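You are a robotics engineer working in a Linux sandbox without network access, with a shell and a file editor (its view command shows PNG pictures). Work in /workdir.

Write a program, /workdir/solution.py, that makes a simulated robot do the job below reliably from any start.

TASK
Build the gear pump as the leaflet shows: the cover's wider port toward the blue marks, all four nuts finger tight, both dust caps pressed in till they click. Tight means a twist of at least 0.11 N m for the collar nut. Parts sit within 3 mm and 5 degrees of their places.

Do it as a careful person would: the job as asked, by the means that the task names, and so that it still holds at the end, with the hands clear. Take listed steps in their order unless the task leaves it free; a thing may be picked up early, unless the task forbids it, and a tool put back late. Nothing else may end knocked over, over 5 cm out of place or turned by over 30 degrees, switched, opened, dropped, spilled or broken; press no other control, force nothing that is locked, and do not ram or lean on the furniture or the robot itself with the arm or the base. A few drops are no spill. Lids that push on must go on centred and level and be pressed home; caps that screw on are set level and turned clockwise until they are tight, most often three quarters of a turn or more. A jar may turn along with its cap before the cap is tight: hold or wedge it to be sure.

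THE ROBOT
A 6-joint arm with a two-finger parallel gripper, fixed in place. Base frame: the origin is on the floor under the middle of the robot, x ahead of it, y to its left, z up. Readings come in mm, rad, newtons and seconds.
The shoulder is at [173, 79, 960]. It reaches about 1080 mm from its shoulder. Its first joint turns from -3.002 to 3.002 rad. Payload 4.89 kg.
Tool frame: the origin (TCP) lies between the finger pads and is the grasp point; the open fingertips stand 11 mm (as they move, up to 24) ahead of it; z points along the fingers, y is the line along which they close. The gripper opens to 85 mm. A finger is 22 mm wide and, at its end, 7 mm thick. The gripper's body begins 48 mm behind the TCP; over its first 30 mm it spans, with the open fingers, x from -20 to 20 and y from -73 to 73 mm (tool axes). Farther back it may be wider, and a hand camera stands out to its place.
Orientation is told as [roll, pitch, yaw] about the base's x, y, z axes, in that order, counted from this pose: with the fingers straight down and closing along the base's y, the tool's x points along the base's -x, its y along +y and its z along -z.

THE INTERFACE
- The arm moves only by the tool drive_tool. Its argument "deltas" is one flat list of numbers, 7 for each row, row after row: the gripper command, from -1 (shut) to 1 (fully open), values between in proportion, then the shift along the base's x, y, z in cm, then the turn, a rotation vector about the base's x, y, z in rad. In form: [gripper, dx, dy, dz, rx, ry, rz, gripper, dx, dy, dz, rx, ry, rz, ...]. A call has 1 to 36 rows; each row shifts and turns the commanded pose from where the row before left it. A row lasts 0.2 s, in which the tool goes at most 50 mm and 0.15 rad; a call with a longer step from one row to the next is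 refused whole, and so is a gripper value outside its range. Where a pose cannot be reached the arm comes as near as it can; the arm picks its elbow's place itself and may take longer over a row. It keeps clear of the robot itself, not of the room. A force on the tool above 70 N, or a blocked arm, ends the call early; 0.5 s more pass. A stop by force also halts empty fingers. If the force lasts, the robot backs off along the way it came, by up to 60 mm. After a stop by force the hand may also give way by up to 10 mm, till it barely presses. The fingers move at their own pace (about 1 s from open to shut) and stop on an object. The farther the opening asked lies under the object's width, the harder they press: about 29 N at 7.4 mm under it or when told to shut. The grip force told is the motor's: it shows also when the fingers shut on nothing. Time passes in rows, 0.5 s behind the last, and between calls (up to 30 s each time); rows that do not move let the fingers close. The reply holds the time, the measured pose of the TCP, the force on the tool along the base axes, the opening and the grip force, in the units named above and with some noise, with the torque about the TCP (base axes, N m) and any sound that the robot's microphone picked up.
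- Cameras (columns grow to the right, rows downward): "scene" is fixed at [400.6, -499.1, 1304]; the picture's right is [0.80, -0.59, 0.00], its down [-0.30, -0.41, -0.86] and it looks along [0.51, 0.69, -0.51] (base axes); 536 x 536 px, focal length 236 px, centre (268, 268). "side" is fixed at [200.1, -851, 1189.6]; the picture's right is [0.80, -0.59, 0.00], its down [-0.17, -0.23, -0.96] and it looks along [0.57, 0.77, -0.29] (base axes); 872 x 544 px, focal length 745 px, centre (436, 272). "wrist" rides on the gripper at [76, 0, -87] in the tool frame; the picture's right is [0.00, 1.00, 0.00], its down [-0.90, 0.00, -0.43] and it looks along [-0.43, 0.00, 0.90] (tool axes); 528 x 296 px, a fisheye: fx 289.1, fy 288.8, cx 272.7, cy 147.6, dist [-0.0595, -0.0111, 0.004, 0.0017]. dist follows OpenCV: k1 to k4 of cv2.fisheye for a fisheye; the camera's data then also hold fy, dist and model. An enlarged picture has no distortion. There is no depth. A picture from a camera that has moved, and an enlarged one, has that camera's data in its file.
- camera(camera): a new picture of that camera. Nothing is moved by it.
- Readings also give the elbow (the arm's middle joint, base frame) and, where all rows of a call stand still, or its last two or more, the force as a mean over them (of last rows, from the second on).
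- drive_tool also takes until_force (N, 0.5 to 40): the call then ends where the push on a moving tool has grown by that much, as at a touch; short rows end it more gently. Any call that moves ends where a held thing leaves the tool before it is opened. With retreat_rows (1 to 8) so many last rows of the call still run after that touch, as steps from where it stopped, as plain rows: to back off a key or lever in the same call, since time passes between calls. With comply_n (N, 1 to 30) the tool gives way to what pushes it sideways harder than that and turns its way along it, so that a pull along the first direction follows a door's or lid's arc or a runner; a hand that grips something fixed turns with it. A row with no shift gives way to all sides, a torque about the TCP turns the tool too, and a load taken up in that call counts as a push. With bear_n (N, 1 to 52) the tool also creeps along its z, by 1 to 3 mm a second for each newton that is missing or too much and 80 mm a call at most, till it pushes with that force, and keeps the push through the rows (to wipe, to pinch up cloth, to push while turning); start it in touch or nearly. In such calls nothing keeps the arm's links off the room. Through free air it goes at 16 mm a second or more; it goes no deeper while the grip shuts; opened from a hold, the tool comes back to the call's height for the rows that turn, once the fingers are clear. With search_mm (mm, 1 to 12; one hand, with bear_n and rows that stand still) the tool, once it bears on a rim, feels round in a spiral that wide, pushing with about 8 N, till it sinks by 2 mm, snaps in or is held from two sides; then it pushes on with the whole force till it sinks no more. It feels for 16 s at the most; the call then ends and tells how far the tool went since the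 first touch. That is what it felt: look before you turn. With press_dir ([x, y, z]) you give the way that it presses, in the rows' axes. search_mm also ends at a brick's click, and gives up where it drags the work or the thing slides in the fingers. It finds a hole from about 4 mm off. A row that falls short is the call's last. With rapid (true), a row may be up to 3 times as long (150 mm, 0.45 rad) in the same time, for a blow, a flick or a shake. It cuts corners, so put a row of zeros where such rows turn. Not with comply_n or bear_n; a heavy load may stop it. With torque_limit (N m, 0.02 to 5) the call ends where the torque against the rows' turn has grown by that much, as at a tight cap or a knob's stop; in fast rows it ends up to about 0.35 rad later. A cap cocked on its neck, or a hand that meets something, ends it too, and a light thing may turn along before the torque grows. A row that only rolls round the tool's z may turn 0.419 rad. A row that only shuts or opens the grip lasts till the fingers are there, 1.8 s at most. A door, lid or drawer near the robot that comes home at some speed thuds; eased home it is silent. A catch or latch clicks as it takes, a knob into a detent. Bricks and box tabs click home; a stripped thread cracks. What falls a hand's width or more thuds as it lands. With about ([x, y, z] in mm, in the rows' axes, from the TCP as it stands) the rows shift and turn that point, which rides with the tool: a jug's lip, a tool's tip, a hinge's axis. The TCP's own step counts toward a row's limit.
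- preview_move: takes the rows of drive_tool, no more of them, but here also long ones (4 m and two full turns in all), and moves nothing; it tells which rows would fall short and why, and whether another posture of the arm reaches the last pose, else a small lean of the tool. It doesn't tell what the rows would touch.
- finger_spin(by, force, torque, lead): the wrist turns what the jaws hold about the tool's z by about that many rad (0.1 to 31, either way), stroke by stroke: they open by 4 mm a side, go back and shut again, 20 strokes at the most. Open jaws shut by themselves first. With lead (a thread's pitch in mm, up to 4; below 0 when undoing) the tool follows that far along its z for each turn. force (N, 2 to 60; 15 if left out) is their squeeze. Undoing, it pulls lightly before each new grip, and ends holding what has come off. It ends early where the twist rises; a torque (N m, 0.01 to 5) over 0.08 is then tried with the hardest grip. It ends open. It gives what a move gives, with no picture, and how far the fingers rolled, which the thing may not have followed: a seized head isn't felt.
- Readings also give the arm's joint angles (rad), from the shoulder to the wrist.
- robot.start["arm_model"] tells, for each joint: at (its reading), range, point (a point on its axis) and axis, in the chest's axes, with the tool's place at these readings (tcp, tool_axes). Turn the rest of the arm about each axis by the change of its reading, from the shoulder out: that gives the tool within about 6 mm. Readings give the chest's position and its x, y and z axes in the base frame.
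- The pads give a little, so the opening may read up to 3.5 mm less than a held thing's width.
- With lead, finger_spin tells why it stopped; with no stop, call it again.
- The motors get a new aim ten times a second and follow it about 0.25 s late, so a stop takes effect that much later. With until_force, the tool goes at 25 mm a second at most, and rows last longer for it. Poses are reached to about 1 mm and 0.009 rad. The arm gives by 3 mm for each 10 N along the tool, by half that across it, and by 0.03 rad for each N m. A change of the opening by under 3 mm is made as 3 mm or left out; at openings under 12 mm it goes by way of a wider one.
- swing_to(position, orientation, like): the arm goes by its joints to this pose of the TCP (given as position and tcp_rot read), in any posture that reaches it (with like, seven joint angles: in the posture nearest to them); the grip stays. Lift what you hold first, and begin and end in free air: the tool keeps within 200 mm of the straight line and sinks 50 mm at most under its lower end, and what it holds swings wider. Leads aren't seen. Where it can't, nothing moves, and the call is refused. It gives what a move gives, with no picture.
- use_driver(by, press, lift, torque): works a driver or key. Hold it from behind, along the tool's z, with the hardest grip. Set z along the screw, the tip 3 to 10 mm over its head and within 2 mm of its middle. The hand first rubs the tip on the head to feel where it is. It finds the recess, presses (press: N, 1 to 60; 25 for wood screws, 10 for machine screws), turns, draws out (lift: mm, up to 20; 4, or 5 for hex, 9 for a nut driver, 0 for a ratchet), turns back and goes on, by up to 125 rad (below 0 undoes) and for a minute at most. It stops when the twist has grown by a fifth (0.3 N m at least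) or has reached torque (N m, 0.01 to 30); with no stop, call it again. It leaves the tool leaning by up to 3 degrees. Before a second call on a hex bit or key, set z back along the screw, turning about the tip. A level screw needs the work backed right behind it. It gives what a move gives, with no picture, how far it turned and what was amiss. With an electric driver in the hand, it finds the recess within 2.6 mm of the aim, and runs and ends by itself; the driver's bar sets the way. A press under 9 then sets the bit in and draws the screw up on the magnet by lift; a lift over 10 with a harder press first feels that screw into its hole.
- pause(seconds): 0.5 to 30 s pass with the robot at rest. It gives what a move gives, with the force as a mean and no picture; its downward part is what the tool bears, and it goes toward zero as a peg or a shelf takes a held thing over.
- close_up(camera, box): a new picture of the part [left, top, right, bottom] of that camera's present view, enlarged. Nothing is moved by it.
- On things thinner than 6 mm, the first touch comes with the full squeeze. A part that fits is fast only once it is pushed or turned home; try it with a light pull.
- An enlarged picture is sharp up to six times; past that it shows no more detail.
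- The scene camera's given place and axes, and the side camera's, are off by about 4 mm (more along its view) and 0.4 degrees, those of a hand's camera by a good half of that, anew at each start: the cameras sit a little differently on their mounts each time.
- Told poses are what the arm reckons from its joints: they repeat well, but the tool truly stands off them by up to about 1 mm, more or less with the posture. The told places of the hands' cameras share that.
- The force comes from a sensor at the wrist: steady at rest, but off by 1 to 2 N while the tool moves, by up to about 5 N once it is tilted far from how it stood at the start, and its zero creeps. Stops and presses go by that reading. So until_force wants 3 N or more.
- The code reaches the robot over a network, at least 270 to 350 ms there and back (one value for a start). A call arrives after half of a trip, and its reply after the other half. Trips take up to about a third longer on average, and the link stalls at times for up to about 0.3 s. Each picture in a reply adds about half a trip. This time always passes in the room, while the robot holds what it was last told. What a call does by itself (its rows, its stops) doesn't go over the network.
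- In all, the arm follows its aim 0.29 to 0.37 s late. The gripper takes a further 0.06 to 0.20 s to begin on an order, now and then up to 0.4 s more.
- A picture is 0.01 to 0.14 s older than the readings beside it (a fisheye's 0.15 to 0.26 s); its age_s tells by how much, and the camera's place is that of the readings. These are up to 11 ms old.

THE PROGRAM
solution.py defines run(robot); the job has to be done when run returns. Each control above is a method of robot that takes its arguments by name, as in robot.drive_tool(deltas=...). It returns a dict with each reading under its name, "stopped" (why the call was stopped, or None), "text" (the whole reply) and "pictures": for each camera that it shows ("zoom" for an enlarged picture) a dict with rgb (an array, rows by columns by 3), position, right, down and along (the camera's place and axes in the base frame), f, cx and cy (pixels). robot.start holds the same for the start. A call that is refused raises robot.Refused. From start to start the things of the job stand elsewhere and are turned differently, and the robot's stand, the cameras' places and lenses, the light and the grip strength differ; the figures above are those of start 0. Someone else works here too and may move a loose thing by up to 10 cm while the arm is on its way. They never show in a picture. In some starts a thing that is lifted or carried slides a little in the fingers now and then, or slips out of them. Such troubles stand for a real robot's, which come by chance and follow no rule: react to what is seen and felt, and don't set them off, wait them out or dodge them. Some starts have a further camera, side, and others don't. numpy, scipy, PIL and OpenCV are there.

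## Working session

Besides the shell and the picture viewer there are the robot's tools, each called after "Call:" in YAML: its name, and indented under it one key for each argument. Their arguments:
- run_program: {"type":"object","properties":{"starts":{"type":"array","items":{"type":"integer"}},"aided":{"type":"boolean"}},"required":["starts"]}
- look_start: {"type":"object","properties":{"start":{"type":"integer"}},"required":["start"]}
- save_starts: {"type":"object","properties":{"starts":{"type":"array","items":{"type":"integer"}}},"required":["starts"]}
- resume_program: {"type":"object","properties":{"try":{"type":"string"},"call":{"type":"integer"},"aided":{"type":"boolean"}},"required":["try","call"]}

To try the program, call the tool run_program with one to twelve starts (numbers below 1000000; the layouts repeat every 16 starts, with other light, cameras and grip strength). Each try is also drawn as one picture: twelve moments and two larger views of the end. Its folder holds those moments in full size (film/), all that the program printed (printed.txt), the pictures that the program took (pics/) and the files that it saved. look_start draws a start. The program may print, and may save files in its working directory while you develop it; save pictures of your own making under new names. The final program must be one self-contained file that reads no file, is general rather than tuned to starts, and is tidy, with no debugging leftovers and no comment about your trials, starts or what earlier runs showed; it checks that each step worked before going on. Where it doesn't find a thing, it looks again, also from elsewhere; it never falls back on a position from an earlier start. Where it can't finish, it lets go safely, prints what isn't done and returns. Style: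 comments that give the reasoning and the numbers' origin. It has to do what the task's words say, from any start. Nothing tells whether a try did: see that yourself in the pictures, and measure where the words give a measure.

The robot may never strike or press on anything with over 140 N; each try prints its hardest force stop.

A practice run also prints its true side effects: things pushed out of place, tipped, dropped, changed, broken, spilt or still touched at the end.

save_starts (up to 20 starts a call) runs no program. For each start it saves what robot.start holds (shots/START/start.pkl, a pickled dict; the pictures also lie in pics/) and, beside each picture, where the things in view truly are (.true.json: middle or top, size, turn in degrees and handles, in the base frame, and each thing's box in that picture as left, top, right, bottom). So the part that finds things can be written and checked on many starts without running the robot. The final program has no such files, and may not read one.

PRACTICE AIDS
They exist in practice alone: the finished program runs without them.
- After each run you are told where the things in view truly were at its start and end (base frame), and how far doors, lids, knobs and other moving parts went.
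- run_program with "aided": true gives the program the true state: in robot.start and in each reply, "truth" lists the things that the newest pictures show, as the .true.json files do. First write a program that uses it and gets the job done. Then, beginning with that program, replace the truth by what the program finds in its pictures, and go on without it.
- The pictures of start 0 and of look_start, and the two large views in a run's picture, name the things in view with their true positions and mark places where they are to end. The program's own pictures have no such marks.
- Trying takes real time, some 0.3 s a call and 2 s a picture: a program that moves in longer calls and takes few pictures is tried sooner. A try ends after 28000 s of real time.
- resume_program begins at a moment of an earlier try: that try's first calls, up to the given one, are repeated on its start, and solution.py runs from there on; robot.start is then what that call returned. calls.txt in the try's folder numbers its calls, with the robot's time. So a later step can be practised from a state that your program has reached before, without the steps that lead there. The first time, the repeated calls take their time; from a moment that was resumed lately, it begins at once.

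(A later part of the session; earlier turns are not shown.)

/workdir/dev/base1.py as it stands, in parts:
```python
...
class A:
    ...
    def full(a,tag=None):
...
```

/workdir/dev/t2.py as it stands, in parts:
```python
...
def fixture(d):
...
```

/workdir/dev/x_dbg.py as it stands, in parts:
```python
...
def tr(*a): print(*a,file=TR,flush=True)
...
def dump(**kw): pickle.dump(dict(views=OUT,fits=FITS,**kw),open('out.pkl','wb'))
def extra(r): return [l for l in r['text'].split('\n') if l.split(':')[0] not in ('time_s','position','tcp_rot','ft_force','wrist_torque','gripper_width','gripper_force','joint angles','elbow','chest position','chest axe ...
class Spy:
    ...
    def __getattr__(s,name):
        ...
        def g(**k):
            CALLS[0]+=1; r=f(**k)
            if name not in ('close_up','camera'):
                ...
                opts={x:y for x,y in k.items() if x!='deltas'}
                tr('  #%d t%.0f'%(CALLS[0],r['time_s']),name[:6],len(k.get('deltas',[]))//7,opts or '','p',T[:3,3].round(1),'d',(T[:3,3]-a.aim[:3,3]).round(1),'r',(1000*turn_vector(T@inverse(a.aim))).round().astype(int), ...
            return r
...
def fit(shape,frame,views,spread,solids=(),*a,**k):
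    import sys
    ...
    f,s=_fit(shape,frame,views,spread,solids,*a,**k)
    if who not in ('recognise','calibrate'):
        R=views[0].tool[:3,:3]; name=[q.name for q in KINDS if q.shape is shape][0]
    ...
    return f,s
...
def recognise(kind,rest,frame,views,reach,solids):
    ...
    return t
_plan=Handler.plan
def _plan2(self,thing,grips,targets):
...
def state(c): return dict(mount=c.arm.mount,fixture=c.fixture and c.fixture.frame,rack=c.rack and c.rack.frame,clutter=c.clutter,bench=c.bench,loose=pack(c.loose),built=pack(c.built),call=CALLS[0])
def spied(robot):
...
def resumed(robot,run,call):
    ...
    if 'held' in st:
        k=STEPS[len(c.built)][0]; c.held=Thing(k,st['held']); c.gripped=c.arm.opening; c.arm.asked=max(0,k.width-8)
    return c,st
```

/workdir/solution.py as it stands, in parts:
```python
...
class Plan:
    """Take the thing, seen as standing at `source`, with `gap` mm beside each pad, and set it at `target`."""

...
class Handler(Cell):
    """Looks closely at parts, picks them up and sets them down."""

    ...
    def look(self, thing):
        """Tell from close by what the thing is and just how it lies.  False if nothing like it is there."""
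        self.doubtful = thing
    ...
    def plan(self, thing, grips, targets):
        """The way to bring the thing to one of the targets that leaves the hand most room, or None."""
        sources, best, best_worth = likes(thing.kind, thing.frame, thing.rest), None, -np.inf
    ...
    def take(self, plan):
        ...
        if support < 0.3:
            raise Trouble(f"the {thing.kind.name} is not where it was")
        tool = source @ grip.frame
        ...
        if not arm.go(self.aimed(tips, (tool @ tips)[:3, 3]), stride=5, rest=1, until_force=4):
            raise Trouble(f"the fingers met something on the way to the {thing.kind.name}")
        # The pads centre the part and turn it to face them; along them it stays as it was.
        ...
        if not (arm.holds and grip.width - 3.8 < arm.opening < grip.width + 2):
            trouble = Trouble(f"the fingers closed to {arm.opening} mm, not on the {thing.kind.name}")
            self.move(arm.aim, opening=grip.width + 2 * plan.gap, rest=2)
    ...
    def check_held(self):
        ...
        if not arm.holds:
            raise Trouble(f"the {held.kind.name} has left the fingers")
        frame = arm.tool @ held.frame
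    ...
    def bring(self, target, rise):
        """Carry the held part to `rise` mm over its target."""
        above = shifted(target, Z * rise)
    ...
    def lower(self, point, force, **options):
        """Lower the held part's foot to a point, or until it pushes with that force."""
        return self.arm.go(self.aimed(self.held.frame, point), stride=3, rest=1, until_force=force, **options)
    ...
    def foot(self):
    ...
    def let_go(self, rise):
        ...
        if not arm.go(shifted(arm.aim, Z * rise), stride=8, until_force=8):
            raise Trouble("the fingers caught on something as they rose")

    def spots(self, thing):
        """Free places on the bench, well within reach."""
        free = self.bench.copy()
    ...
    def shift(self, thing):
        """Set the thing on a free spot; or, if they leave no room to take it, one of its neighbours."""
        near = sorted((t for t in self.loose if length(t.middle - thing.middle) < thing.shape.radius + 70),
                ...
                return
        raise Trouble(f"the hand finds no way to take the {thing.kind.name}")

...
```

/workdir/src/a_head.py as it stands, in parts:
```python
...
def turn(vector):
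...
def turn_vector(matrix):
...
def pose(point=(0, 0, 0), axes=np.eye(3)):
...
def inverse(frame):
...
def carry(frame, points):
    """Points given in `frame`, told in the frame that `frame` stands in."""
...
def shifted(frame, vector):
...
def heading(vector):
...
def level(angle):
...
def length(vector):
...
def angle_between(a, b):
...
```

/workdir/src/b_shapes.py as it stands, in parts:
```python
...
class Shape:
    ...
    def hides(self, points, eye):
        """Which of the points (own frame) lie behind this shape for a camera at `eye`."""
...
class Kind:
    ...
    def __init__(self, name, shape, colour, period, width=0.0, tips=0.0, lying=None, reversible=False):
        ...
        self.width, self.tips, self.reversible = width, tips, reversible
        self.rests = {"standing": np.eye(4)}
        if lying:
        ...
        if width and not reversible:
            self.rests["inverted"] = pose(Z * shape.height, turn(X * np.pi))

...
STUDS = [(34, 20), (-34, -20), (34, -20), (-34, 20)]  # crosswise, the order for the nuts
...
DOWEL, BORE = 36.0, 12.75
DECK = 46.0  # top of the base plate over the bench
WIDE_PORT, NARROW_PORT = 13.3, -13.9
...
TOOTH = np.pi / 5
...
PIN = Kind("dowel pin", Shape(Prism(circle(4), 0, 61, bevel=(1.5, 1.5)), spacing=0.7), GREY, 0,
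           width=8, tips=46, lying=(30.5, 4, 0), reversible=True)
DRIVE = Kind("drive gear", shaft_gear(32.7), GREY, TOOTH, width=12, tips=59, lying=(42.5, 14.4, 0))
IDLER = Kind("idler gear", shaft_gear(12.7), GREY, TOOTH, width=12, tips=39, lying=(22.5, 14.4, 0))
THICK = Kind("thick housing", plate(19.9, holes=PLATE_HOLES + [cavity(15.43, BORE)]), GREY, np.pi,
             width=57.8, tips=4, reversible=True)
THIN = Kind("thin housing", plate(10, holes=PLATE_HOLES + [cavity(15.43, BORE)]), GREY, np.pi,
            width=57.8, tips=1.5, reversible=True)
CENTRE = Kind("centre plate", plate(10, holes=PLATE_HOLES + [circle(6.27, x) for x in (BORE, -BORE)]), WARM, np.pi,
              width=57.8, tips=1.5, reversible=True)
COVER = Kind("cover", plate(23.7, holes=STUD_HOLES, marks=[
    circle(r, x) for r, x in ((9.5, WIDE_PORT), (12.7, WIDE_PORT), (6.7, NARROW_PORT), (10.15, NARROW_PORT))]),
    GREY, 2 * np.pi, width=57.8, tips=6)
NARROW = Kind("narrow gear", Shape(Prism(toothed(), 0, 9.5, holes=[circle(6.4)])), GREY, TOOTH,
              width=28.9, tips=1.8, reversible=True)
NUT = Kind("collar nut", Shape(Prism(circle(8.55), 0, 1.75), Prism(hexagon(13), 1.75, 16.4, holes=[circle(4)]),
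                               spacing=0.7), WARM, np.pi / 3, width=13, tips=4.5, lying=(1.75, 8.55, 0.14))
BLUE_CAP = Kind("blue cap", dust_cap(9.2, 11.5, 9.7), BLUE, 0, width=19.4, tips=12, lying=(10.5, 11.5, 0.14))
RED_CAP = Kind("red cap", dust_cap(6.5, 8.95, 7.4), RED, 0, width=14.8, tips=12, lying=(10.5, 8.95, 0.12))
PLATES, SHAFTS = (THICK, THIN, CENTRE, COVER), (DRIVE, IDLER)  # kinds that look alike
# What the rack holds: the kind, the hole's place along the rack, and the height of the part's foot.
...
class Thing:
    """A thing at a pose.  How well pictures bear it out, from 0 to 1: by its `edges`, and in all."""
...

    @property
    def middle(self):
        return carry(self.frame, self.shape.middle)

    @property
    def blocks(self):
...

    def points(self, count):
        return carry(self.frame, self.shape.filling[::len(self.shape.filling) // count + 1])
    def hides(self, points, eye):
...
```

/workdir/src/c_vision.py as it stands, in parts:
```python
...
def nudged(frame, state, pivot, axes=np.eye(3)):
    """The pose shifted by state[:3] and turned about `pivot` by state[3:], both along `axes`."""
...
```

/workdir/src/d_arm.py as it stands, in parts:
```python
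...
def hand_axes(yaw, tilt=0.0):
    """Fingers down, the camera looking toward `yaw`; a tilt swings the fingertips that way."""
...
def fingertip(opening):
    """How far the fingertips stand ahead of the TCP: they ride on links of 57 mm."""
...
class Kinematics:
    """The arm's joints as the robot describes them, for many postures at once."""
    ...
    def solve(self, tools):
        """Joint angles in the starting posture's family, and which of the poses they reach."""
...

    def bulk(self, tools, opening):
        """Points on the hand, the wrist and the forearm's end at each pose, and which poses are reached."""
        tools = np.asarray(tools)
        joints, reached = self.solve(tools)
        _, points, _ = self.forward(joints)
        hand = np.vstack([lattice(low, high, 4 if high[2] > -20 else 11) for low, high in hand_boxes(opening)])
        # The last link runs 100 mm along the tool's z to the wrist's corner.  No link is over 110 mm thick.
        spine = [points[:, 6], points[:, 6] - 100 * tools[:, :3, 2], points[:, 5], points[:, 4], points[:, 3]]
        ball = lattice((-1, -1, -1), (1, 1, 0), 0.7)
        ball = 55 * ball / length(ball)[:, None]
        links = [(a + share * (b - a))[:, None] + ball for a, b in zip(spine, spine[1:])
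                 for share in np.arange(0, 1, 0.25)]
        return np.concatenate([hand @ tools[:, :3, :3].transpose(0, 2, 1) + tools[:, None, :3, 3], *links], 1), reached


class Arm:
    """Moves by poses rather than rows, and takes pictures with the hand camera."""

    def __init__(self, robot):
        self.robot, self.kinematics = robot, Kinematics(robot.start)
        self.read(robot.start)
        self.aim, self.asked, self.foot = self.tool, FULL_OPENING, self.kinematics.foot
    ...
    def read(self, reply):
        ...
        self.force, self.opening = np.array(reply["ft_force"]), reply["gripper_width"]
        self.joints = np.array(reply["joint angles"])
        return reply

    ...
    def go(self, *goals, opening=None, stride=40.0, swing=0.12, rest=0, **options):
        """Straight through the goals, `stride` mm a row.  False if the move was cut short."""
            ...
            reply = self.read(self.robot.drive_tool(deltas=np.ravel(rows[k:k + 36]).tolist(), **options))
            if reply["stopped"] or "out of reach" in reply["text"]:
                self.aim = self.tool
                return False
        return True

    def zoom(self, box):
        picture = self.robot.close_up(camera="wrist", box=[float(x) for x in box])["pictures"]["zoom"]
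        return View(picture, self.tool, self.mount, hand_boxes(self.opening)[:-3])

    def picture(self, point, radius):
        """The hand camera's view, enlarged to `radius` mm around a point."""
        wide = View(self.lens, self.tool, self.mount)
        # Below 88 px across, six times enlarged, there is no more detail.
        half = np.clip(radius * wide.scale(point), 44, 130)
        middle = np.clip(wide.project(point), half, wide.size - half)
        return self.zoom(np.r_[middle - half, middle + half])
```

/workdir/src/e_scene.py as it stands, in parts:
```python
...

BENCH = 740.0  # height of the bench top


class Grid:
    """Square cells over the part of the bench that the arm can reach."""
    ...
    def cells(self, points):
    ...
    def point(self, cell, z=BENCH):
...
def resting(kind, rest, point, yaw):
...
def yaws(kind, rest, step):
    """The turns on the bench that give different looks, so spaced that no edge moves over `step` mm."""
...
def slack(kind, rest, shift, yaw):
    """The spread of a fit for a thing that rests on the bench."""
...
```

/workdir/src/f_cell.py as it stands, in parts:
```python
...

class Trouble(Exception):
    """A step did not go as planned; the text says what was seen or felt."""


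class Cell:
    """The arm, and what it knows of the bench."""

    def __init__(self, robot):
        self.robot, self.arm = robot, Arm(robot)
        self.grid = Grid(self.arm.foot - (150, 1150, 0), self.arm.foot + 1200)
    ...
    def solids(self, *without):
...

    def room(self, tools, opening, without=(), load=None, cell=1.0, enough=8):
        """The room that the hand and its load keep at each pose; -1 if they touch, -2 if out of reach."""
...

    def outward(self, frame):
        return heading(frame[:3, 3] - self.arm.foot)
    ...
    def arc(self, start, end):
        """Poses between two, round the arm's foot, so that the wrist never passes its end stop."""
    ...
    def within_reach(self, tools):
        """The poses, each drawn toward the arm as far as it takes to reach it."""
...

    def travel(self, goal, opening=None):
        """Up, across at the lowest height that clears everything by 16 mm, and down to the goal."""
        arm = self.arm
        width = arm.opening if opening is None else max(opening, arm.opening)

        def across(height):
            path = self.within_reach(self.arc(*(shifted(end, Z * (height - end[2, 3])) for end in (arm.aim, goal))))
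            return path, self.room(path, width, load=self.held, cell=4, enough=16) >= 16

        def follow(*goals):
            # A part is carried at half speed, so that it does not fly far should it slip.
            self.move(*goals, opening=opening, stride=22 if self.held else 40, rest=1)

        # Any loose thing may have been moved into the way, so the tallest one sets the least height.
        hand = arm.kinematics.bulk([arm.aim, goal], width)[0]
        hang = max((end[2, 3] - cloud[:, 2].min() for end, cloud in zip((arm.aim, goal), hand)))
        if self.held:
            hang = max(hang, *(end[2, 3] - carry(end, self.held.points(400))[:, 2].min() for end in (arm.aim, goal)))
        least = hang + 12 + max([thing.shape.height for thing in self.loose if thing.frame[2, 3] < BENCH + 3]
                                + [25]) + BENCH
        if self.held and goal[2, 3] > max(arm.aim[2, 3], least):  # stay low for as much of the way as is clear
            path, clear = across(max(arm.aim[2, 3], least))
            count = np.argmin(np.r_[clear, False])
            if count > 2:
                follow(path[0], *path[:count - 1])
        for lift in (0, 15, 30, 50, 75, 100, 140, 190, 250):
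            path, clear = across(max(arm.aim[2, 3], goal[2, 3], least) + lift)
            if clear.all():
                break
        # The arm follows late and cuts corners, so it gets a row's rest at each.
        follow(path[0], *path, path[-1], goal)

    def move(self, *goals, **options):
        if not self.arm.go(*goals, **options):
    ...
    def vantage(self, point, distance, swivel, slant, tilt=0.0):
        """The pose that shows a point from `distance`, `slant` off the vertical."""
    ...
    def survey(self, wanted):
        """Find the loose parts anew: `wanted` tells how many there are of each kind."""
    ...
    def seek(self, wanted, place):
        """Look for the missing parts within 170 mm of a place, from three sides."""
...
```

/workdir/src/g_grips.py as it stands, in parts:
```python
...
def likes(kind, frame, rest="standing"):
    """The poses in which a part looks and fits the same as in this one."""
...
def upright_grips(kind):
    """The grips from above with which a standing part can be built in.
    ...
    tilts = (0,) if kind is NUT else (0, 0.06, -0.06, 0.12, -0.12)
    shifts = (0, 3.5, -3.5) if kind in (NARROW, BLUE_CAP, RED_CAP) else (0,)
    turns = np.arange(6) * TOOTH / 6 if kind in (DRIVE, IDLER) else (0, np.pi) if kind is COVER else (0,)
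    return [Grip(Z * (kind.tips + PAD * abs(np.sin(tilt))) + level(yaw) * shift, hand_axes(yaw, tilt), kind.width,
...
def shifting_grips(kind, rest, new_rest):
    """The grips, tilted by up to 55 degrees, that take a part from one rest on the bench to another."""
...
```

View /tmp/m0.png

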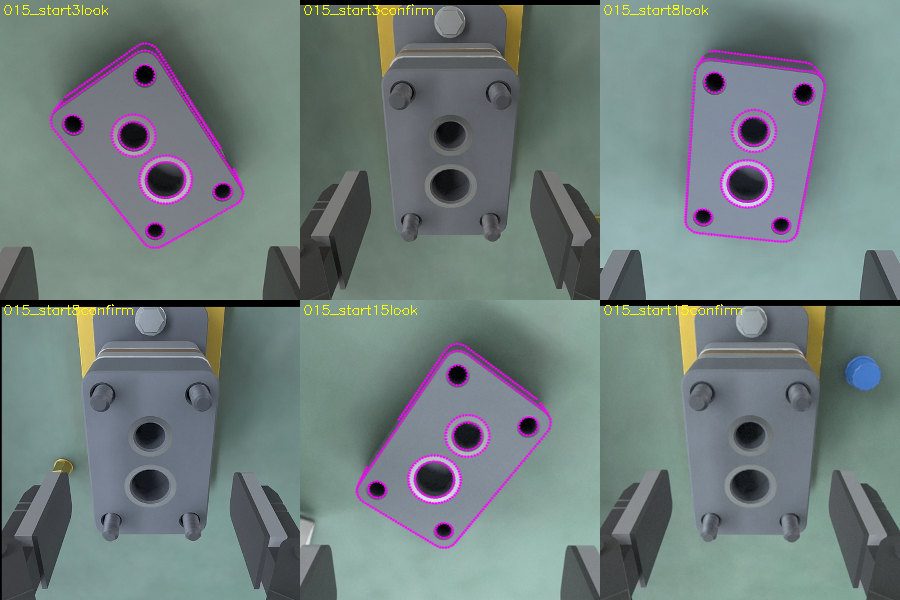

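View /workdir/runs/017_start8/film.png

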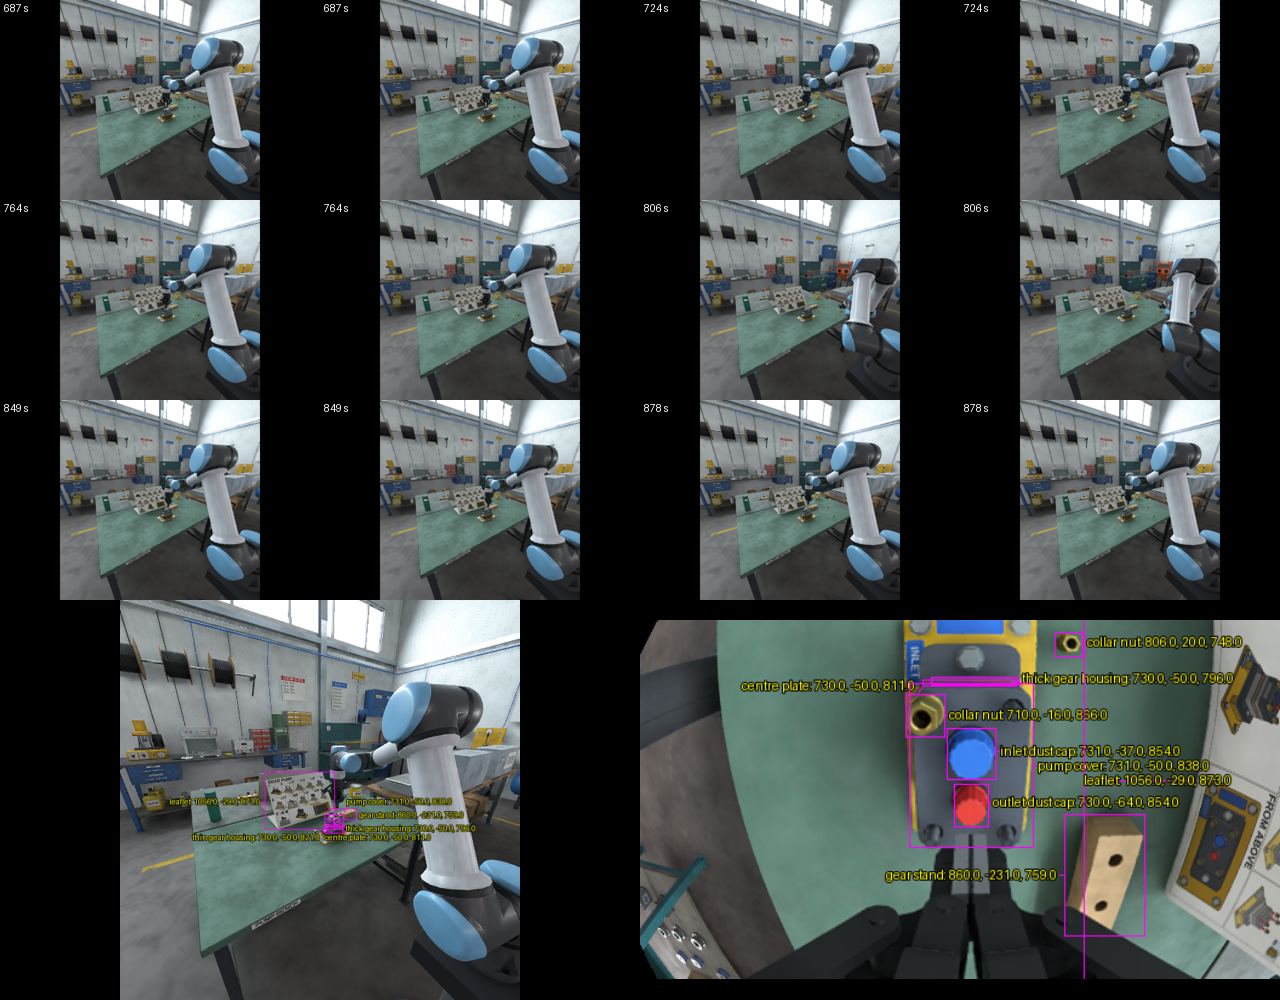

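```bash
cd /workdir && python3 - <<'E'
p='src/f_cell.py'; s=open(p).read()
a=s.index('class Trouble'); b=s.index('class Cell')
s=s[:a]+'''class Trouble(Exception):
    """A step did not go as planned.  The text says what was seen or felt; `thing` is now in doubt."""

    def __init__(self, text, thing=None):
        super().__init__(text)
        self.thing = thing


'''+s[b:]
a=s.index('    def room(self'); b=s.index('    def outward(self')
s=s[:a]+'''    def bulk(self, tools, opening):
        """Points on the hand, the wrist and the held part at each pose, and which poses are reached."""
        clouds, reached = self.arm.kinematics.bulk(tools, opening)
        if self.held:
            clouds = np.concatenate([clouds, [carry(tool, self.held.points(400)) for tool in tools]], 1)
        return clouds, reached

    def room(self, tools, opening, without=(), cell=1.0, enough=8):
        """The room that the hand and its load keep at each pose; -1 if they touch, -2 if out of reach."""
        clouds, reached = self.bulk(tools, opening)
        blocks = self.clutter + [block for thing in self.solids(*without) for block in thing.blocks]
        result = np.full(len(tools), -2.0)
        if reached.any():
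            result[reached] = room(clouds[reached], blocks, cell, enough)
        return result

'''+s[b:]
a=s.index('    def travel(self'); b=s.index('    def move(self')
s=s[:a]+'''    def travel(self, goal, opening=None):
        """Up, across at the lowest height that clears everything by 16 mm, and down to the goal."""
        arm = self.arm
        width = arm.opening if opening is None else max(opening, arm.opening)

        def across(height):
            path = self.within_reach(self.arc(*(shifted(end, Z * (height - end[2, 3])) for end in (arm.aim, goal))))
            return path, self.room(path, width, cell=4, enough=16) >= 16

        def follow(*goals):
            # A part is carried at half speed, so that it does not fly far should it slip.
            self.move(*goals, opening=opening, stride=22 if self.held else 40, rest=1)
            arm.trim_aim()

        # Any loose thing may have been moved into the way, so the tallest one sets the least height.
        tallest = max([25] + [thing.top - BENCH for thing in self.loose if thing.on_bench])
        ends = np.array([arm.aim, goal])
        least = BENCH + tallest + 12 + (ends[:, 2, 3] - self.bulk(ends, width)[0][..., 2].min(axis=1)).max()
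        if self.held and goal[2, 3] > max(arm.aim[2, 3], least):  # stay low for as much of the way as is clear
            path, clear = across(max(arm.aim[2, 3], least))
            count = np.argmin(np.r_[clear, False])
            if count > 2:
                follow(path[0], *path[:count - 1])
        for lift in (0, 15, 30, 50, 75, 100, 140, 190, 250):
            path, clear = across(max(arm.aim[2, 3], goal[2, 3], least) + lift)
            if clear.all():
                break
        # The arm follows late and cuts corners, so it gets a row's rest at each.
        follow(path[0], *path, path[-1], goal)

'''+s[b:]
open(p,'w').write(s)

p='src/b_shapes.py'; s=open(p).read()
s=s.replace('''    def points(self, count):''','''    @property
    def on_bench(self):
        return min(block[:, 2].min() for block in self.blocks) < BENCH + 2.5

    def points(self, count):''')
s=s.replace("DECK = 46.0  # top","BENCH = 740.0  # height of the bench top\nDECK = 46.0  # top")
s=s.replace("PLATES, SHAFTS = (THICK, THIN, CENTRE, COVER), (DRIVE, IDLER)  # kinds that look alike","PLATES, SHAFTS, CAPS = (THICK, THIN, CENTRE, COVER), (DRIVE, IDLER), (BLUE_CAP, RED_CAP)")
open(p,'w').write(s)
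p='src/e_scene.py'; s=open(p).read()
s=s.replace("BENCH = 740.0  # height of the bench top\n\n\n","")
open(p,'w').write(s)

p='src/d_arm.py'; s=open(p).read()
s=s.replace('''        self.joints = np.array(reply["joint angles"])
''','''        self.heard += [line for line in reply["text"].splitlines() if line.startswith("heard")]
''')
s=s.replace('''        self.robot, self.kinematics = robot, Kinematics(robot.start)
''','''        self.robot, self.kinematics, self.heard = robot, Kinematics(robot.start), []
''')
s=s.replace('''            if reply["stopped"] or "out of reach" in reply["text"]:
                self.aim = self.tool
                return False
        return True
''','''            if reply["stopped"] or "out of reach" in reply["text"]:
                self.aim = self.tool
                return False
        if "bear_n" in options:
            self.aim = self.tool
        return True

    def trim_aim(self):
        """In free air the tool is where it was aimed, to 0.3 mm; what is left tells how far the count is off."""
        off = np.r_[self.tool[:3, 3] - self.aim[:3, 3], turn_vector(self.tool @ inverse(self.aim))]
        self.aim = nudged(self.aim, off * (0.3 if length(off) < 1.2 else 1), self.aim[:3, 3])

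    def spin(self, **options):
        """Turn a nut stroke by stroke.  True if the twist rose to the torque asked for."""
        reply = self.read(self.robot.finger_spin(**options))
        self.aim, self.asked = self.tool, self.opening
        return "rose to the torque" in (reply["stopped"] or "")
''')
open(p,'w').write(s)
p='src/g_grips.py'; s=open(p).read()
s=s.replace("kind in (NARROW, BLUE_CAP, RED_CAP)","kind in (NARROW, *CAPS)").replace("kind in (DRIVE, IDLER)","kind in SHAFTS")
open(p,'w').write(s)
E
cat > src/h_handle.py <<'E'


# --------------------------------------------------------------------------- taking and setting

class Plan:
    """Take the thing, seen as standing at `source`, with `gap` mm beside each pad, and set it at `target`."""

    def __init__(self, thing, grip, source, gap, target):
        self.thing, self.grip, self.source, self.gap, self.target = thing, grip, source, gap, target


class Handler(Cell):
    """Looks closely at parts, picks them up and sets them down."""

    def view_of(self, thing, margin, other_than=None):
        """A close picture of the thing from where least of it is hidden, and well aside from another."""
        points, others = thing.points(40), self.solids(thing)
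        ways = [(thing.shape.radius + distance, swivel, 0.35 + tilt, tilt) for distance in (170, 250)
                for swivel in (0, 0.8, -0.8, 1.6, -1.6, 2.4, -2.4) for tilt in (0, 0.25, 0.5)]
        tools = [self.vantage(thing.middle, *way) for way in ways]
        worth = self.room(tools, self.arm.opening, cell=4, enough=16) / 4
        for k, (distance, swivel, _, tilt) in enumerate(ways):
            eye = carry(tools[k], self.arm.mount[:3, 3])
            hidden = np.any([other.hides(points, eye) for other in others], axis=0).mean()
            worth[k] -= 2 * hidden + distance / 300 + 0.1 * abs(swivel) + 0.3 * tilt
            if other_than:
                worth[k] += 2 * min(angle_between(eye - thing.middle, other_than.eye - thing.middle), 0.6)
        self.travel(tools[np.argmax(worth)])
        return self.arm.picture(thing.middle, thing.shape.radius + margin)

    def look(self, thing):
        """Tell from close by what the thing is and just how it lies."""
        view, others = self.view_of(thing, 20), self.solids(thing)
        guesses = [(thing.kind, thing.rest, thing.frame)]
        if thing.on_bench and thing.rest == "standing":
            guesses += [(kind, "standing", thing.frame) for group in (PLATES, SHAFTS) if thing.kind in group
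                        for kind in group if kind is not thing.kind]
        best = max((recognise(*guess, [view], 10, others) for guess in guesses), key=lambda found: found.support)
        if (best.support if thing.on_bench else best.edges) < 0.5:
            raise Trouble(f"the {thing.kind.name} is not where it was", thing)
        self.loose[self.loose.index(thing)] = best
        return best

    def ease(self, frames, grip, gap, without):
        """How easily the hand comes straight down to grip a part at each of these poses."""
        tools = np.array([frame @ grip.frame for frame in frames])
        spare = self.room(tools, grip.width + 2 * gap, without, enough=5)
        reached = self.arm.kinematics.solve([shifted(tool, Z * 70) for tool in tools])[1]
        # Fingers that point back at the arm bring the hand near its forearm.
        awkward = [0.4 * abs(self.swivel(tool)) + 3 * max(0, -tool[:3, 2] @ level(self.outward(tool)))
                   for tool in tools]
        return np.where(reached & (spare >= 1), spare - awkward, -np.inf)

    def plan(self, thing, grips, targets):
        """The way to bring the thing to one of the targets that leaves the hand most room, or None."""
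        sources, best, best_worth = likes(thing.kind, thing.frame, thing.rest), None, -np.inf
        for grip in sorted(grips, key=lambda grip: grip.cost):
            if best_worth > 8.5 - grip.cost:  # of 10 at the most
                break
            taking = np.array([self.ease(sources, grip, gap, [thing]) - cost for gap, cost in ((5, 0), (2.5, 2))])
            if taking.max() + 5 - grip.cost > best_worth:
                setting = self.ease(targets, grip, 3, [thing])
                if taking.max() + setting.max() - grip.cost > best_worth:
                    best_worth = taking.max() + setting.max() - grip.cost
                    narrow, k = np.unravel_index(taking.argmax(), taking.shape)
                    best = Plan(thing, grip, sources[k], (5, 2.5)[narrow], targets[setting.argmax()])
        return best

    def aimed(self, body, point):
        """The aim that brings a body on the tool to a point.  The hand's turn is left as it has landed."""
        return pose(point - self.arm.tool[:3, :3] @ body[:3, 3], self.arm.aim[:3, :3])

    def reach_round(self, thing, source, grip, gap):
        """Bring the open fingers round a thing.  Returns the tool's pose for the grip as last seen."""
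        arm, tips = self.arm, pose(Z * fingertip(grip.width))
        rise = thing.top + 25 - (source @ grip.frame @ tips)[2, 3]
        self.travel(shifted(source @ grip.frame, Z * rise), opening=grip.width + 2 * gap)
        # A last look, since the thing may have been moved while the arm was on its way.
        view = arm.picture(thing.middle, thing.shape.radius + 8)
        source, support = fit(thing.shape, source, [view], slack(thing.kind, thing.rest, 1.5, 0.05),
                              self.solids(thing))
        if support < 0.35:
            raise Trouble(f"the {thing.kind.name} is not where it was", thing)
        tool = source @ grip.frame
        self.move(shifted(tool, Z * (rise - 10)), rest=1)
        if not arm.go(self.aimed(tips, (tool @ tips)[:3, 3]), stride=5, rest=1, until_force=4):
            raise Trouble(f"the fingers met something on the way to the {thing.kind.name}", thing)
        return tool

    def take(self, plan):
        arm, thing, grip = self.arm, plan.thing, plan.grip
        off = inverse(self.reach_round(thing, plan.source, grip, plan.gap)) @ arm.tool
        # 8 mm under the width gives the full squeeze; the caps are soft and light, and need less.
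        self.move(arm.aim, opening=grip.width - (4 if thing.kind in CAPS else 8), rest=2)
        if not (arm.holds and grip.width - 3.8 < arm.opening < grip.width + 2):
            trouble = Trouble(f"the fingers closed to {arm.opening} mm, not on the {thing.kind.name}", thing)
            self.move(arm.aim, opening=grip.width + 2 * plan.gap, rest=2)
            raise trouble
        # The pads centre the part and turn it to face them; along them it stays as it was.
        off = pose(off[:3, 3] * (1, 0, 1), turn(turn_vector(off) * Y))
        self.loose.remove(thing)
        self.held = Thing(thing.kind, inverse(grip.frame @ off))
        if not arm.go(shifted(arm.aim, Z * 45), stride=8, until_force=15):
            raise Trouble(f"the {thing.kind.name} did not come up: {arm.reply['stopped']}")

    def check_held(self):
        """Measure how the part sits in the fingers.  If it slides, it does so downward."""
        arm, held = self.arm, self.held
        if not arm.holds:
            raise Trouble(f"the {held.kind.name} has left the fingers")
        frame = arm.tool @ held.frame
        view, axes = arm.picture(carry(frame, held.shape.middle), held.shape.radius + 10), arm.tool[:3, :3]
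        best = 0
        for slide in (0, 3, 6, 9, 12):
            found, support = fit(held.shape, shifted(frame, -Z * slide), [view], [0.4, 0.3, 1.5, 0.004, 0.02, 0.01],
                                 self.solids(), axes)
            if support > best + 0.05:
                best, held.frame = support, inverse(arm.tool) @ found
            if best > 0.8:
                break
        if best < 0.5:
            raise Trouble(f"the {held.kind.name} has shifted in the fingers")

    def bring(self, target, rise):
        """Carry the held part to `rise` mm over its target."""
        above = shifted(target, Z * rise)
        self.travel(above @ inverse(self.held.frame))
        self.check_held()
        self.move(above @ inverse(self.held.frame), rest=1)

    def lower(self, point, force):
        """Lower the held part's foot to a point, or until it pushes with that force."""
        self.arm.go(self.aimed(self.held.frame, point), stride=4, rest=1, until_force=force)
        if not self.arm.holds:
            raise Trouble(f"the {self.held.kind.name} has left the fingers")

    def let_go(self, rise):
        arm = self.arm
        if arm.holds:
            self.move(arm.aim, opening=arm.opening + 7, rest=2)
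        self.held = None
        if not arm.go(shifted(arm.aim, Z * rise), stride=8, until_force=8):
            raise Trouble("the fingers caught on something as they rose")

    def spots(self, thing):
        """Free places on the bench, well within reach."""
        free = self.bench.copy()
        for block in self.clutter + [block for other in self.solids() for block in other.blocks]:
            cv2.fillConvexPoly(free, cv2.convexHull(self.grid.cells(block).astype(np.int32)), 0)
        clear = cv2.distanceTransform(free, cv2.DIST_L2, 5) * Grid.CELL
        places = self.grid.low + Grid.CELL * np.dstack(np.meshgrid(*map(np.arange, self.grid.size)))
        out = length(places - self.arm.foot[:2])
        worth = np.minimum(clear, 90) - 0.04 * length(places - thing.middle[:2])
        worth[(clear < thing.shape.radius + 20) | (out < 500) | (out > 800)] = -np.inf
        spots = []
        while len(spots) < 3 and worth.max() > -np.inf:
            spots.append(places.reshape(-1, 2)[worth.argmax()])
            worth[length(places - spots[-1]) < 70] = -np.inf
        return spots

    def plan_shift(self, thing):
        """A plan that sets the thing on a free spot, upright or a step nearer to that, and its new rest."""
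        spots = self.spots(thing)
        for rest in {"standing": ["standing"], "lying": ["standing", "lying"], "inverted": ["lying"]}[thing.rest]:
            if rest not in thing.kind.rests or not spots:
                continue
            # Laid with its top end toward the arm, it is next taken with the fingers pointing outward.
            turns = (-0.5, 0, 0.5) if rest == "lying" else np.arange(12) * np.pi / 6
            targets = [resting(thing.kind, rest, spot, heading(self.arm.foot[:2] - spot) + yaw)
                       for spot in spots for yaw in turns]
            plan = self.plan(thing, shifting_grips(thing.kind, thing.rest, rest), targets)
            if plan:
                return plan, rest
        return None, None

    def shift(self, thing):
        """Set the thing on a free spot; or, if they leave no room to take it, one of its neighbours."""
        near = sorted((t for t in self.loose if length(t.middle - thing.middle) < thing.shape.radius + 70),
                      key=lambda other: length(other.middle - thing.middle))
        for other in near:
            plan, rest = self.plan_shift(other)
            if plan:
                self.take(plan)
                self.bring(plan.target, 25)
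                self.lower(plan.target[:3, 3] - Z * 1.0, 3)
                self.let_go(45)
                self.loose.append(Thing(other.kind, plan.target, rest))
                return
        raise Trouble(f"the hand finds no way to take the {thing.kind.name}", thing)

    def get_clear(self):
        """Rise, and if a part is still in the fingers, set it down on a free spot as it hangs."""
        arm = self.arm
        arm.go(shifted(arm.tool, Z * 30), stride=4, until_force=20)
        if self.held and arm.holds:
            thing = Thing(self.held.kind, arm.tool @ self.held.frame)
            for spot in self.spots(thing)[:1]:
                swing = Z * (heading(spot - arm.foot[:2]) - self.outward(arm.tool))
                drop = thing.shape.radius + 30
                place = np.r_[spot, BENCH + drop]
                self.travel(nudged(arm.tool, np.r_[place - thing.middle, swing], thing.middle))
                arm.go(shifted(arm.aim, -Z * drop), stride=3, until_force=3)
                self.let_go(45)
        self.held = None
E
cat > src/i_build.py <<'E'


# ------------------------------------------------------------------------------------- the pump

# The leaflet's steps: the part, and the place of its foot in the pump's frame.
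STEPS = [(PIN, DOWEL, 0, -14.2), (PIN, -DOWEL, 0, -14.2), (DRIVE, BORE, 0, -32.7), (IDLER, -BORE, 0, -12.7),
         (THICK, 0, 0, 0), (CENTRE, 0, 0, 20), (NARROW, BORE, 0, 30), (NARROW, -BORE, 0, 30), (THIN, 0, 0, 30),
         (COVER, 0, 0, 40), *[(NUT, x, y, 63.7) for x, y in STUDS],
         (BLUE_CAP, WIDE_PORT, 0, 55.2), (RED_CAP, NARROW_PORT, 0, 55.2)]
# How far over its seat a part rests until it is screwed or pressed home.
PERCH = {NUT: 7.5, BLUE_CAP: 1.7, RED_CAP: 1.7}
PITCH = 1.25  # of the M8 studs
TIGHT = 0.2  # N m: the 0.11 asked for, with room for the sensor's drift and the thread's own drag


class Builder(Handler):
    """Follows the leaflet, and finds its way back to it after a trouble."""

    def wanted(self):
        kinds = [step[0] for step in STEPS[len(self.built):]]
        return {step[0]: kinds.count(step[0]) for step in STEPS}

    def locate(self, kind):
        """The nearest loose part of that kind, as it is seen from close by."""
        alike = next((group for group in (PLATES, SHAFTS) if kind in group), [kind])
        for thing in sorted(self.loose, key=lambda t: (t.kind is not kind, length(t.middle - self.arm.foot))):
            if thing.kind in alike:
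                thing = self.look(thing)
                if thing.kind is kind:
                    return thing
        raise Trouble(f"no {kind.name} is to be seen")

    def seat(self, kind, place):
        """Where the part is to sit; a gear so turned that it meshes with its mate."""
        yaw = 0.0
        if kind is NARROW:  # taken across its teeth, each of the pair turns the hand by a quarter of a tooth
            yaw = TOOTH / 4
        if kind is IDLER or (kind is NARROW and self.built[-1].kind is NARROW):
            yaw = TOOTH / 2 - heading((inverse(self.fixture.frame) @ self.built[-1].frame)[:3, 0])
        return self.fixture.frame @ pose(place, turn(Z * yaw))

    def on_seat(self, kind, seat, views, heights):
        """The part as it best fits the pictures at one of these heights over its seat, at any turn."""
        turns = (0,) if kind in PLATES else yaws(kind, "standing", 1.6)
        spread = [0.3, 0.3, 1.5, 0.01, 0.01, 0.005 if kind in PLATES else 0.08 * bool(kind.period)]
        found = [fit(kind.shape, seat @ pose(Z * height, turn(Z * yaw)), views, spread, self.solids())
                 for height in heights for yaw in turns]
        frame, support = max(found, key=lambda item: item[1])
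        return Thing(kind, frame, support=support)

    def confirm(self, kind, seat, heights):
        """The part, which the hand has just left, as it is seen on the pump."""
        view = self.arm.picture(carry(seat, kind.shape.middle), kind.shape.radius + 10)
        thing = self.on_seat(kind, seat, [view], heights)
        if thing.support < 0.55 or not -2 < thing.frame[2, 3] - seat[2, 3] < max(heights) + 2:
            raise Trouble(f"the {kind.name} is not seen on its seat")
        return thing

    def insert(self, target):
        """Lower the held part onto its seat, or as far as it goes unscrewed and unpressed."""
        arm, kind = self.arm, self.held.kind
        rest = shifted(target, Z * PERCH.get(kind, 0))

        def short():
            if (arm.tool @ self.held.frame)[2, 3] > rest[2, 3] + 1.5:
                self.check_held()  # it may only have slid
            return (arm.tool @ self.held.frame)[2, 3] - rest[2, 3] > 2

        self.bring(target, self.fixture.top + 12 - target[2, 3])
        self.lower(rest[:3, 3] - Z * 2.5, 5 if kind in PERCH else 10)
        if short() and kind.period == TOOTH:  # its teeth may stand on its mate's
            for angle in (0.16, -0.16, 0):
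                turned = nudged(rest, np.r_[0, 0, 0, Z * angle], rest[:3, 3]) @ inverse(self.held.frame)
                arm.go(shifted(turned, Z * (arm.tool[2, 3] - turned[2, 3])), swing=0.04, rest=2, bear_n=6)
        if short():  # feel round for the hole
            arm.go(arm.aim, rest=2, bear_n=14, search_mm=3)
        if short():
            raise Trouble(f"the {kind.name} does not go down to its seat")

    def place(self, kind, seat):
        """Fetch the part, by way of a free spot if it cannot be built in as it lies, and set it in."""
        for _ in range(6):
            thing = self.locate(kind)
            plan = thing.rest == "standing" and self.plan(thing, upright_grips(kind), likes(kind, seat))
            if plan:
                self.take(plan)
                self.insert(plan.target)
                if kind is NUT:  # start the thread while the fingers still hold the nut level
                    self.arm.spin(by=8, lead=PITCH, torque=TIGHT)
                self.let_go(35)
                return self.confirm(kind, plan.target, np.arange(PERCH.get(kind, 0), -1, -2.5))
            self.shift(thing)
        raise Trouble(f"the {kind.name} does not come to stand where it can be taken")

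    def screw_down(self, nut, seat):
        """Turn a nut that is on its stud until it is tight on the cover."""
        grip = upright_grips(NUT)[0]
        for _ in range(4):
            frames = likes(NUT, shifted(seat, Z * (nut.frame[2, 3] - seat[2, 3])) @ pose(
                axes=turn(Z * heading((inverse(seat) @ nut.frame)[:3, 0]))))
            source = min(frames, key=lambda frame: length(turn_vector(frame @ grip.frame @ inverse(self.arm.aim))))
            self.reach_round(nut, source, grip, 4)
            # 31 rad at the most; the last of the thread is left to a call of its own.
            tight = self.arm.spin(by=31, lead=PITCH, torque=TIGHT) or self.arm.spin(by=12, lead=PITCH, torque=TIGHT)
            self.let_go(35)
            nut = self.confirm(NUT, seat, (0, 2.5, 5, 7.5))
            if tight and nut.frame[2, 3] < seat[2, 3] + 1.5:
                return nut
        raise Trouble("a nut does not come down tight on the cover")

    def press_home(self, cap, seat):
        """Press on a cap with the shut fingers until it clicks."""
        arm, tips = self.arm, pose(Z * fingertip(0))
        top = carry(seat, Z * cap.shape.height)
        self.travel(pose(top + Z * (15 + tips[2, 3]), hand_axes(heading(arm.aim[:3, 1]) - np.pi / 2)), opening=0)
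        arm.heard.clear()
        free = arm.force[2]
        # The arm gives about 0.5 mm to the newton.  Push fits take 45 N at the most.
        for push in range(2, 34, 2):
            self.move(self.aimed(tips, top - Z * push), stride=3, rest=2)
            if arm.heard or arm.force[2] - free > 50:
                break
        self.move(shifted(arm.aim, -Z * 2), rest=2)
        left = (arm.tool @ tips)[2, 3] - top[2]
        self.move(self.aimed(tips, top + Z * 35), stride=10, rest=1)
        # With no click under 50 N, it is home only if it clicked as it was set in.
        if not arm.heard and left > 0.7:
            raise Trouble(f"the {cap.kind.name} does not click; it stands {left:.1f} mm proud")
        return self.confirm(cap.kind, seat, (0,))

    def find_again(self, kind, seat, place):
        """Look for what is missing: on the pump, round `place`, then everywhere.

        Returns the part if it has come to rest on its seat.
        """
        if place is not None and length((place - seat[:3, 3])[:2]) < 60:
            guess = Thing(kind, shifted(seat, Z * 10))
            first = self.view_of(guess, 30)
            views = [first, self.view_of(guess, 30, first)]
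            thing = self.on_seat(kind, seat, views, np.arange(0, self.fixture.top - seat[2, 3] + 2, 2.5))
            if thing.support > 0.55:
                if thing.frame[2, 3] < seat[2, 3] + PERCH.get(kind, 0) + 2:
                    return thing
                self.loose.append(thing)
        if place is not None and len(self.loose) + len(self.built) < len(STEPS):
            self.seek(self.wanted(), place)
        if place is None or len(self.loose) + len(self.built) < len(STEPS):
            self.survey(self.wanted())
        return None

    def do_step(self, kind, place, trouble):
        """One step of the leaflet; after a trouble with it, first take stock."""
        thing, seat = None, self.seat(kind, place)
        if trouble:
            if trouble.thing in self.loose:
                self.loose.remove(trouble.thing)
            self.get_clear()
            thing = self.find_again(kind, seat, trouble.thing.middle if trouble.thing else self.arm.tool[:3, 3])
        thing = thing or self.place(kind, seat)
        if kind is NUT:
            thing = self.screw_down(thing, seat)
        if kind in CAPS:
            thing = self.press_home(thing, seat)
        self.built.append(thing)

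    def build(self):
        for _ in range(3):
            try:
                self.survey(self.wanted())
                break
            except Trouble as trouble:
                print(f"Looking again: {trouble}.")
        if not self.fixture:
            raise Trouble("the fixture was not found")
        for kind, *place in STEPS:
            trouble = None
            for _ in range(12):
                try:
                    self.do_step(kind, place, trouble)
                    break
                except Trouble as new:
                    trouble = new
                    print(f"Trouble with the {kind.name}: {trouble}.")
            else:
                raise trouble
E
cat > src/z_run.py <<'E'


def run(robot):
    builder = Builder(robot)
    try:
        builder.build()
        print("The pump is built: the nuts are tight and the caps are home.")
    except (Trouble, robot.Refused) as trouble:
        left = ", ".join(step[0].name for step in STEPS[len(builder.built):])
        print(f"Stopped: {trouble}.  Not built in: {left}.")
    builder.retire()
E
cat >> src/i_build.py <<'E'

    def retire(self):
        """End with empty fingers, well over everything."""
        try:
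            self.get_clear()
        except Trouble:
            self.arm.go(self.arm.aim, opening=self.arm.opening + 7, rest=2)
        self.arm.go(*self.within_reach([shifted(self.arm.aim, Z * max(0, BENCH + 260 - self.arm.aim[2, 3]))]))
E
cat > dev/e9.py <<'E'
STATES=[]
_do=Builder.do_step
def _do2(self,kind,place,trouble):
    if trouble: tr('TROUBLE',trouble)
    else: STATES.append(state(self))
    tr('STEP',len(self.built),kind.name)
    return _do(self,kind,place,trouble)
Builder.do_step=_do2
_survey=Cell.survey
def _survey2(self,w):
    tr('SURVEY'); _survey(self,w); have=collections.Counter(t.kind for t in self.loose)
    m=[k.name for k in collections.Counter(w)-have]; tr('SURVEYED missing',m)
    if m or self.surveys>1: print(' survey',self.surveys,'missing',m)
Cell.survey=_survey2
_seek=Cell.seek
def _seek2(self,w,p):
    tr('SEEK',p); old=list(self.loose); _seek(self,w,p); tr('SOUGHT',[(t.kind.name,t.rest,t.middle.round().tolist(),round(float(t.support),2)) for t in self.loose if t not in old])
Cell.seek=_seek2
def finish(c):
    t0=time.process_time()
    try:
        c.build(); print('BUILT')
    except Trouble as e: print('STOPPED',e,len(c.built))
    except Exception: traceback.print_exc(); print('CRASH',traceback.format_exc()[-600:])
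    try: c.retire()
    finally: dump(start=c.robot.start,states=STATES,**state(c))
    print(' '.join('%.1f/%.2f'%((inverse(c.fixture.frame)@t.frame)[2,3]-s[3],t.support) for t,s in zip(c.built,STEPS)),'cpu %.0f'%(time.process_time()-t0))
def run(robot): finish(spied(robot))
E
python3 - <<'E'
p='/workdir/dev/x_dbg.py'; s=open(p).read()
s=s.replace("if who not in ('recognise','calibrate'):","if who not in ('recognise','calibrate','<listcomp>','on_seat'):")
s=s.replace("_plan=Handler.plan","""_os=Builder.on_seat
def _os2(self,kind,seat,views,heights):
    t=_os(self,kind,seat,views,heights)
    FITS.append(dict(who='on_seat',kind=kind.name,prior=seat,frame=t.frame,view=views[0].index,support=t.support,solids=[(q.kind.name,q.frame) for q in self.solids()]))
    tr(' fit%d'%(len(FITS)-1),'on_seat',kind.name,'s %.2f'%t.support,'d',(inverse(seat)@t.frame)[:3,3].round(1),'r',(1000*turn_vector(inverse(seat)@t.frame)).round().astype(int))
    return t
Builder.on_seat=_os2
_plan=Handler.plan""")
s=s.replace("r['stopped'] or '',extra(r) or '')","(r['stopped'] or '')[:50],[l for l in extra(r) if not l.startswith(('mean f','stopped'))] or '')")
s=s.replace("c.gripped=c.arm.opening; ","")
open(p,'w').write(s)
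E
cat > dev/e8.py <<'E'
def run(robot):
    c,st=resumed(robot,'015_start8',254); arm=c.arm; T=st['target']
    try:
        arm.spin(by=8,lead=PITCH,torque=TIGHT); c.let_go(35)
        nut=c.confirm(NUT,T,np.arange(7.5,-1,-2.5)); nut=c.screw_down(nut,T)
        grip=upright_grips(NUT)[0]
        c.reach_round(nut,min(likes(NUT,nut.frame),key=lambda f:abs(c.swivel(f@grip.frame))),grip,4)
        for tq in (0.2,0.3,0.45,0.7,1.0):
            print(tq,arm.spin(by=2,lead=PITCH,torque=tq),extra(arm.reply))
    except Trouble as e: print('TROUBLE',e)
    finally: dump(start=c.robot.start,**state(c))
E
dev/build.sh dev/x_dbg.py dev/e8.py
```

```text
built 1712 lines
```

Call:
resume_program:
  try: "015_start8"
  call: 254

```text
start 8: the program ran to its end; ended at 969 s after 27 calls; force stops 0; side effects: none; picture: runs/018_start8/film.png
truly, at the start (base frame, mm): dowel pin middle [859.0, -263.0, 775.0], turned -91.0 degrees; dowel pin middle [859.0, -305.0, 775.0], turned -91.0 degrees; drive gear middle [636.0, -31.0, 779.0], turned -113.0 degrees; idler gear middle [860.0, -215.0, 795.0], turned -91.0 degrees; thick gear housing middle [770.0, 101.0, 750.0], turned 103.0 degrees; centre plate middle [571.0, 319.0, 745.0], turned 138.0 degrees; narrow gear middle [581.0, -244.0, 745.0], turned 17.0 degrees; narrow gear middle [560.0, 6.0, 745.0], turned 32.0 degrees; thin gear housing middle [632.0, 154.0, 745.0], turned -88.0 degrees; pump cover middle [849.0, 354.0, 752.0], turned -163.0 degrees; collar nut middle [806.0, 20.0, 748.0], turned 37.0 degrees; collar nut middle [567.0, -316.0, 748.0], turned 113.0 degrees; collar nut middle [759.0, -450.0, 748.0], turned -10.0 degrees; collar nut middle [513.0, -296.0, 748.0], turned -176.0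 degrees; inlet dust cap middle [709.0, -517.0, 751.0], turned -154.0 degrees; outlet dust cap middle [557.0, -386.0, 749.0], turned 2.0 degrees
truly, at the end (base frame, mm): thick gear housing middle [730.0, -50.0, 796.0], turned 90.0 degrees; centre plate middle [730.0, -50.0, 811.0], turned 90.0 degrees; thin gear housing middle [730.0, -50.0, 821.0], turned 90.0 degrees; pump cover middle [730.0, -50.0, 838.0], turned -90.0 degrees; collar nut middle [806.0, 20.0, 748.0], turned 37.0 degrees; collar nut middle [567.0, -316.0, 748.0], turned 113.0 degrees; collar nut middle [759.0, -450.0, 748.0], turned -10.0 degrees; collar nut middle [710.0, -16.0, 858.0], turned 162.0 degrees; inlet dust cap middle [709.0, -517.0, 751.0], turned -154.0 degrees; outlet dust cap middle [557.0, -386.0, 749.0], turned 2.0 degrees; gear stand middle [860.0, -231.0, 759.0], turned -91.0 degrees; leaflet middle [1056.0, -29.0, 873.0], turned -89.0 degrees
0.2 True ['mean force: [0.23, 0.18, 0.37]', 'fingers rolled: 0.0', 'strokes: 2', 'stopped: the twist at the wrist rose to the torque asked for']
0.3 True ['mean force: [0.43, -0.42, 0.62]', 'fingers rolled: 0.0', 'strokes: 2', 'stopped: the twist at the wrist rose to the torque asked for']
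0.45 False ['mean force: [0.16, -0.16, 0.19]', 'fingers rolled: 2.007', 'strokes: 2']
0.7 False ['mean force: [0.65, -0.24, 0.27]', 'fingers rolled: 2.007', 'strokes: 2']
1.0 False ['mean force: [0.65, -0.03, 0.14]', 'fingers rolled: 2.007', 'strokes: 2']
```

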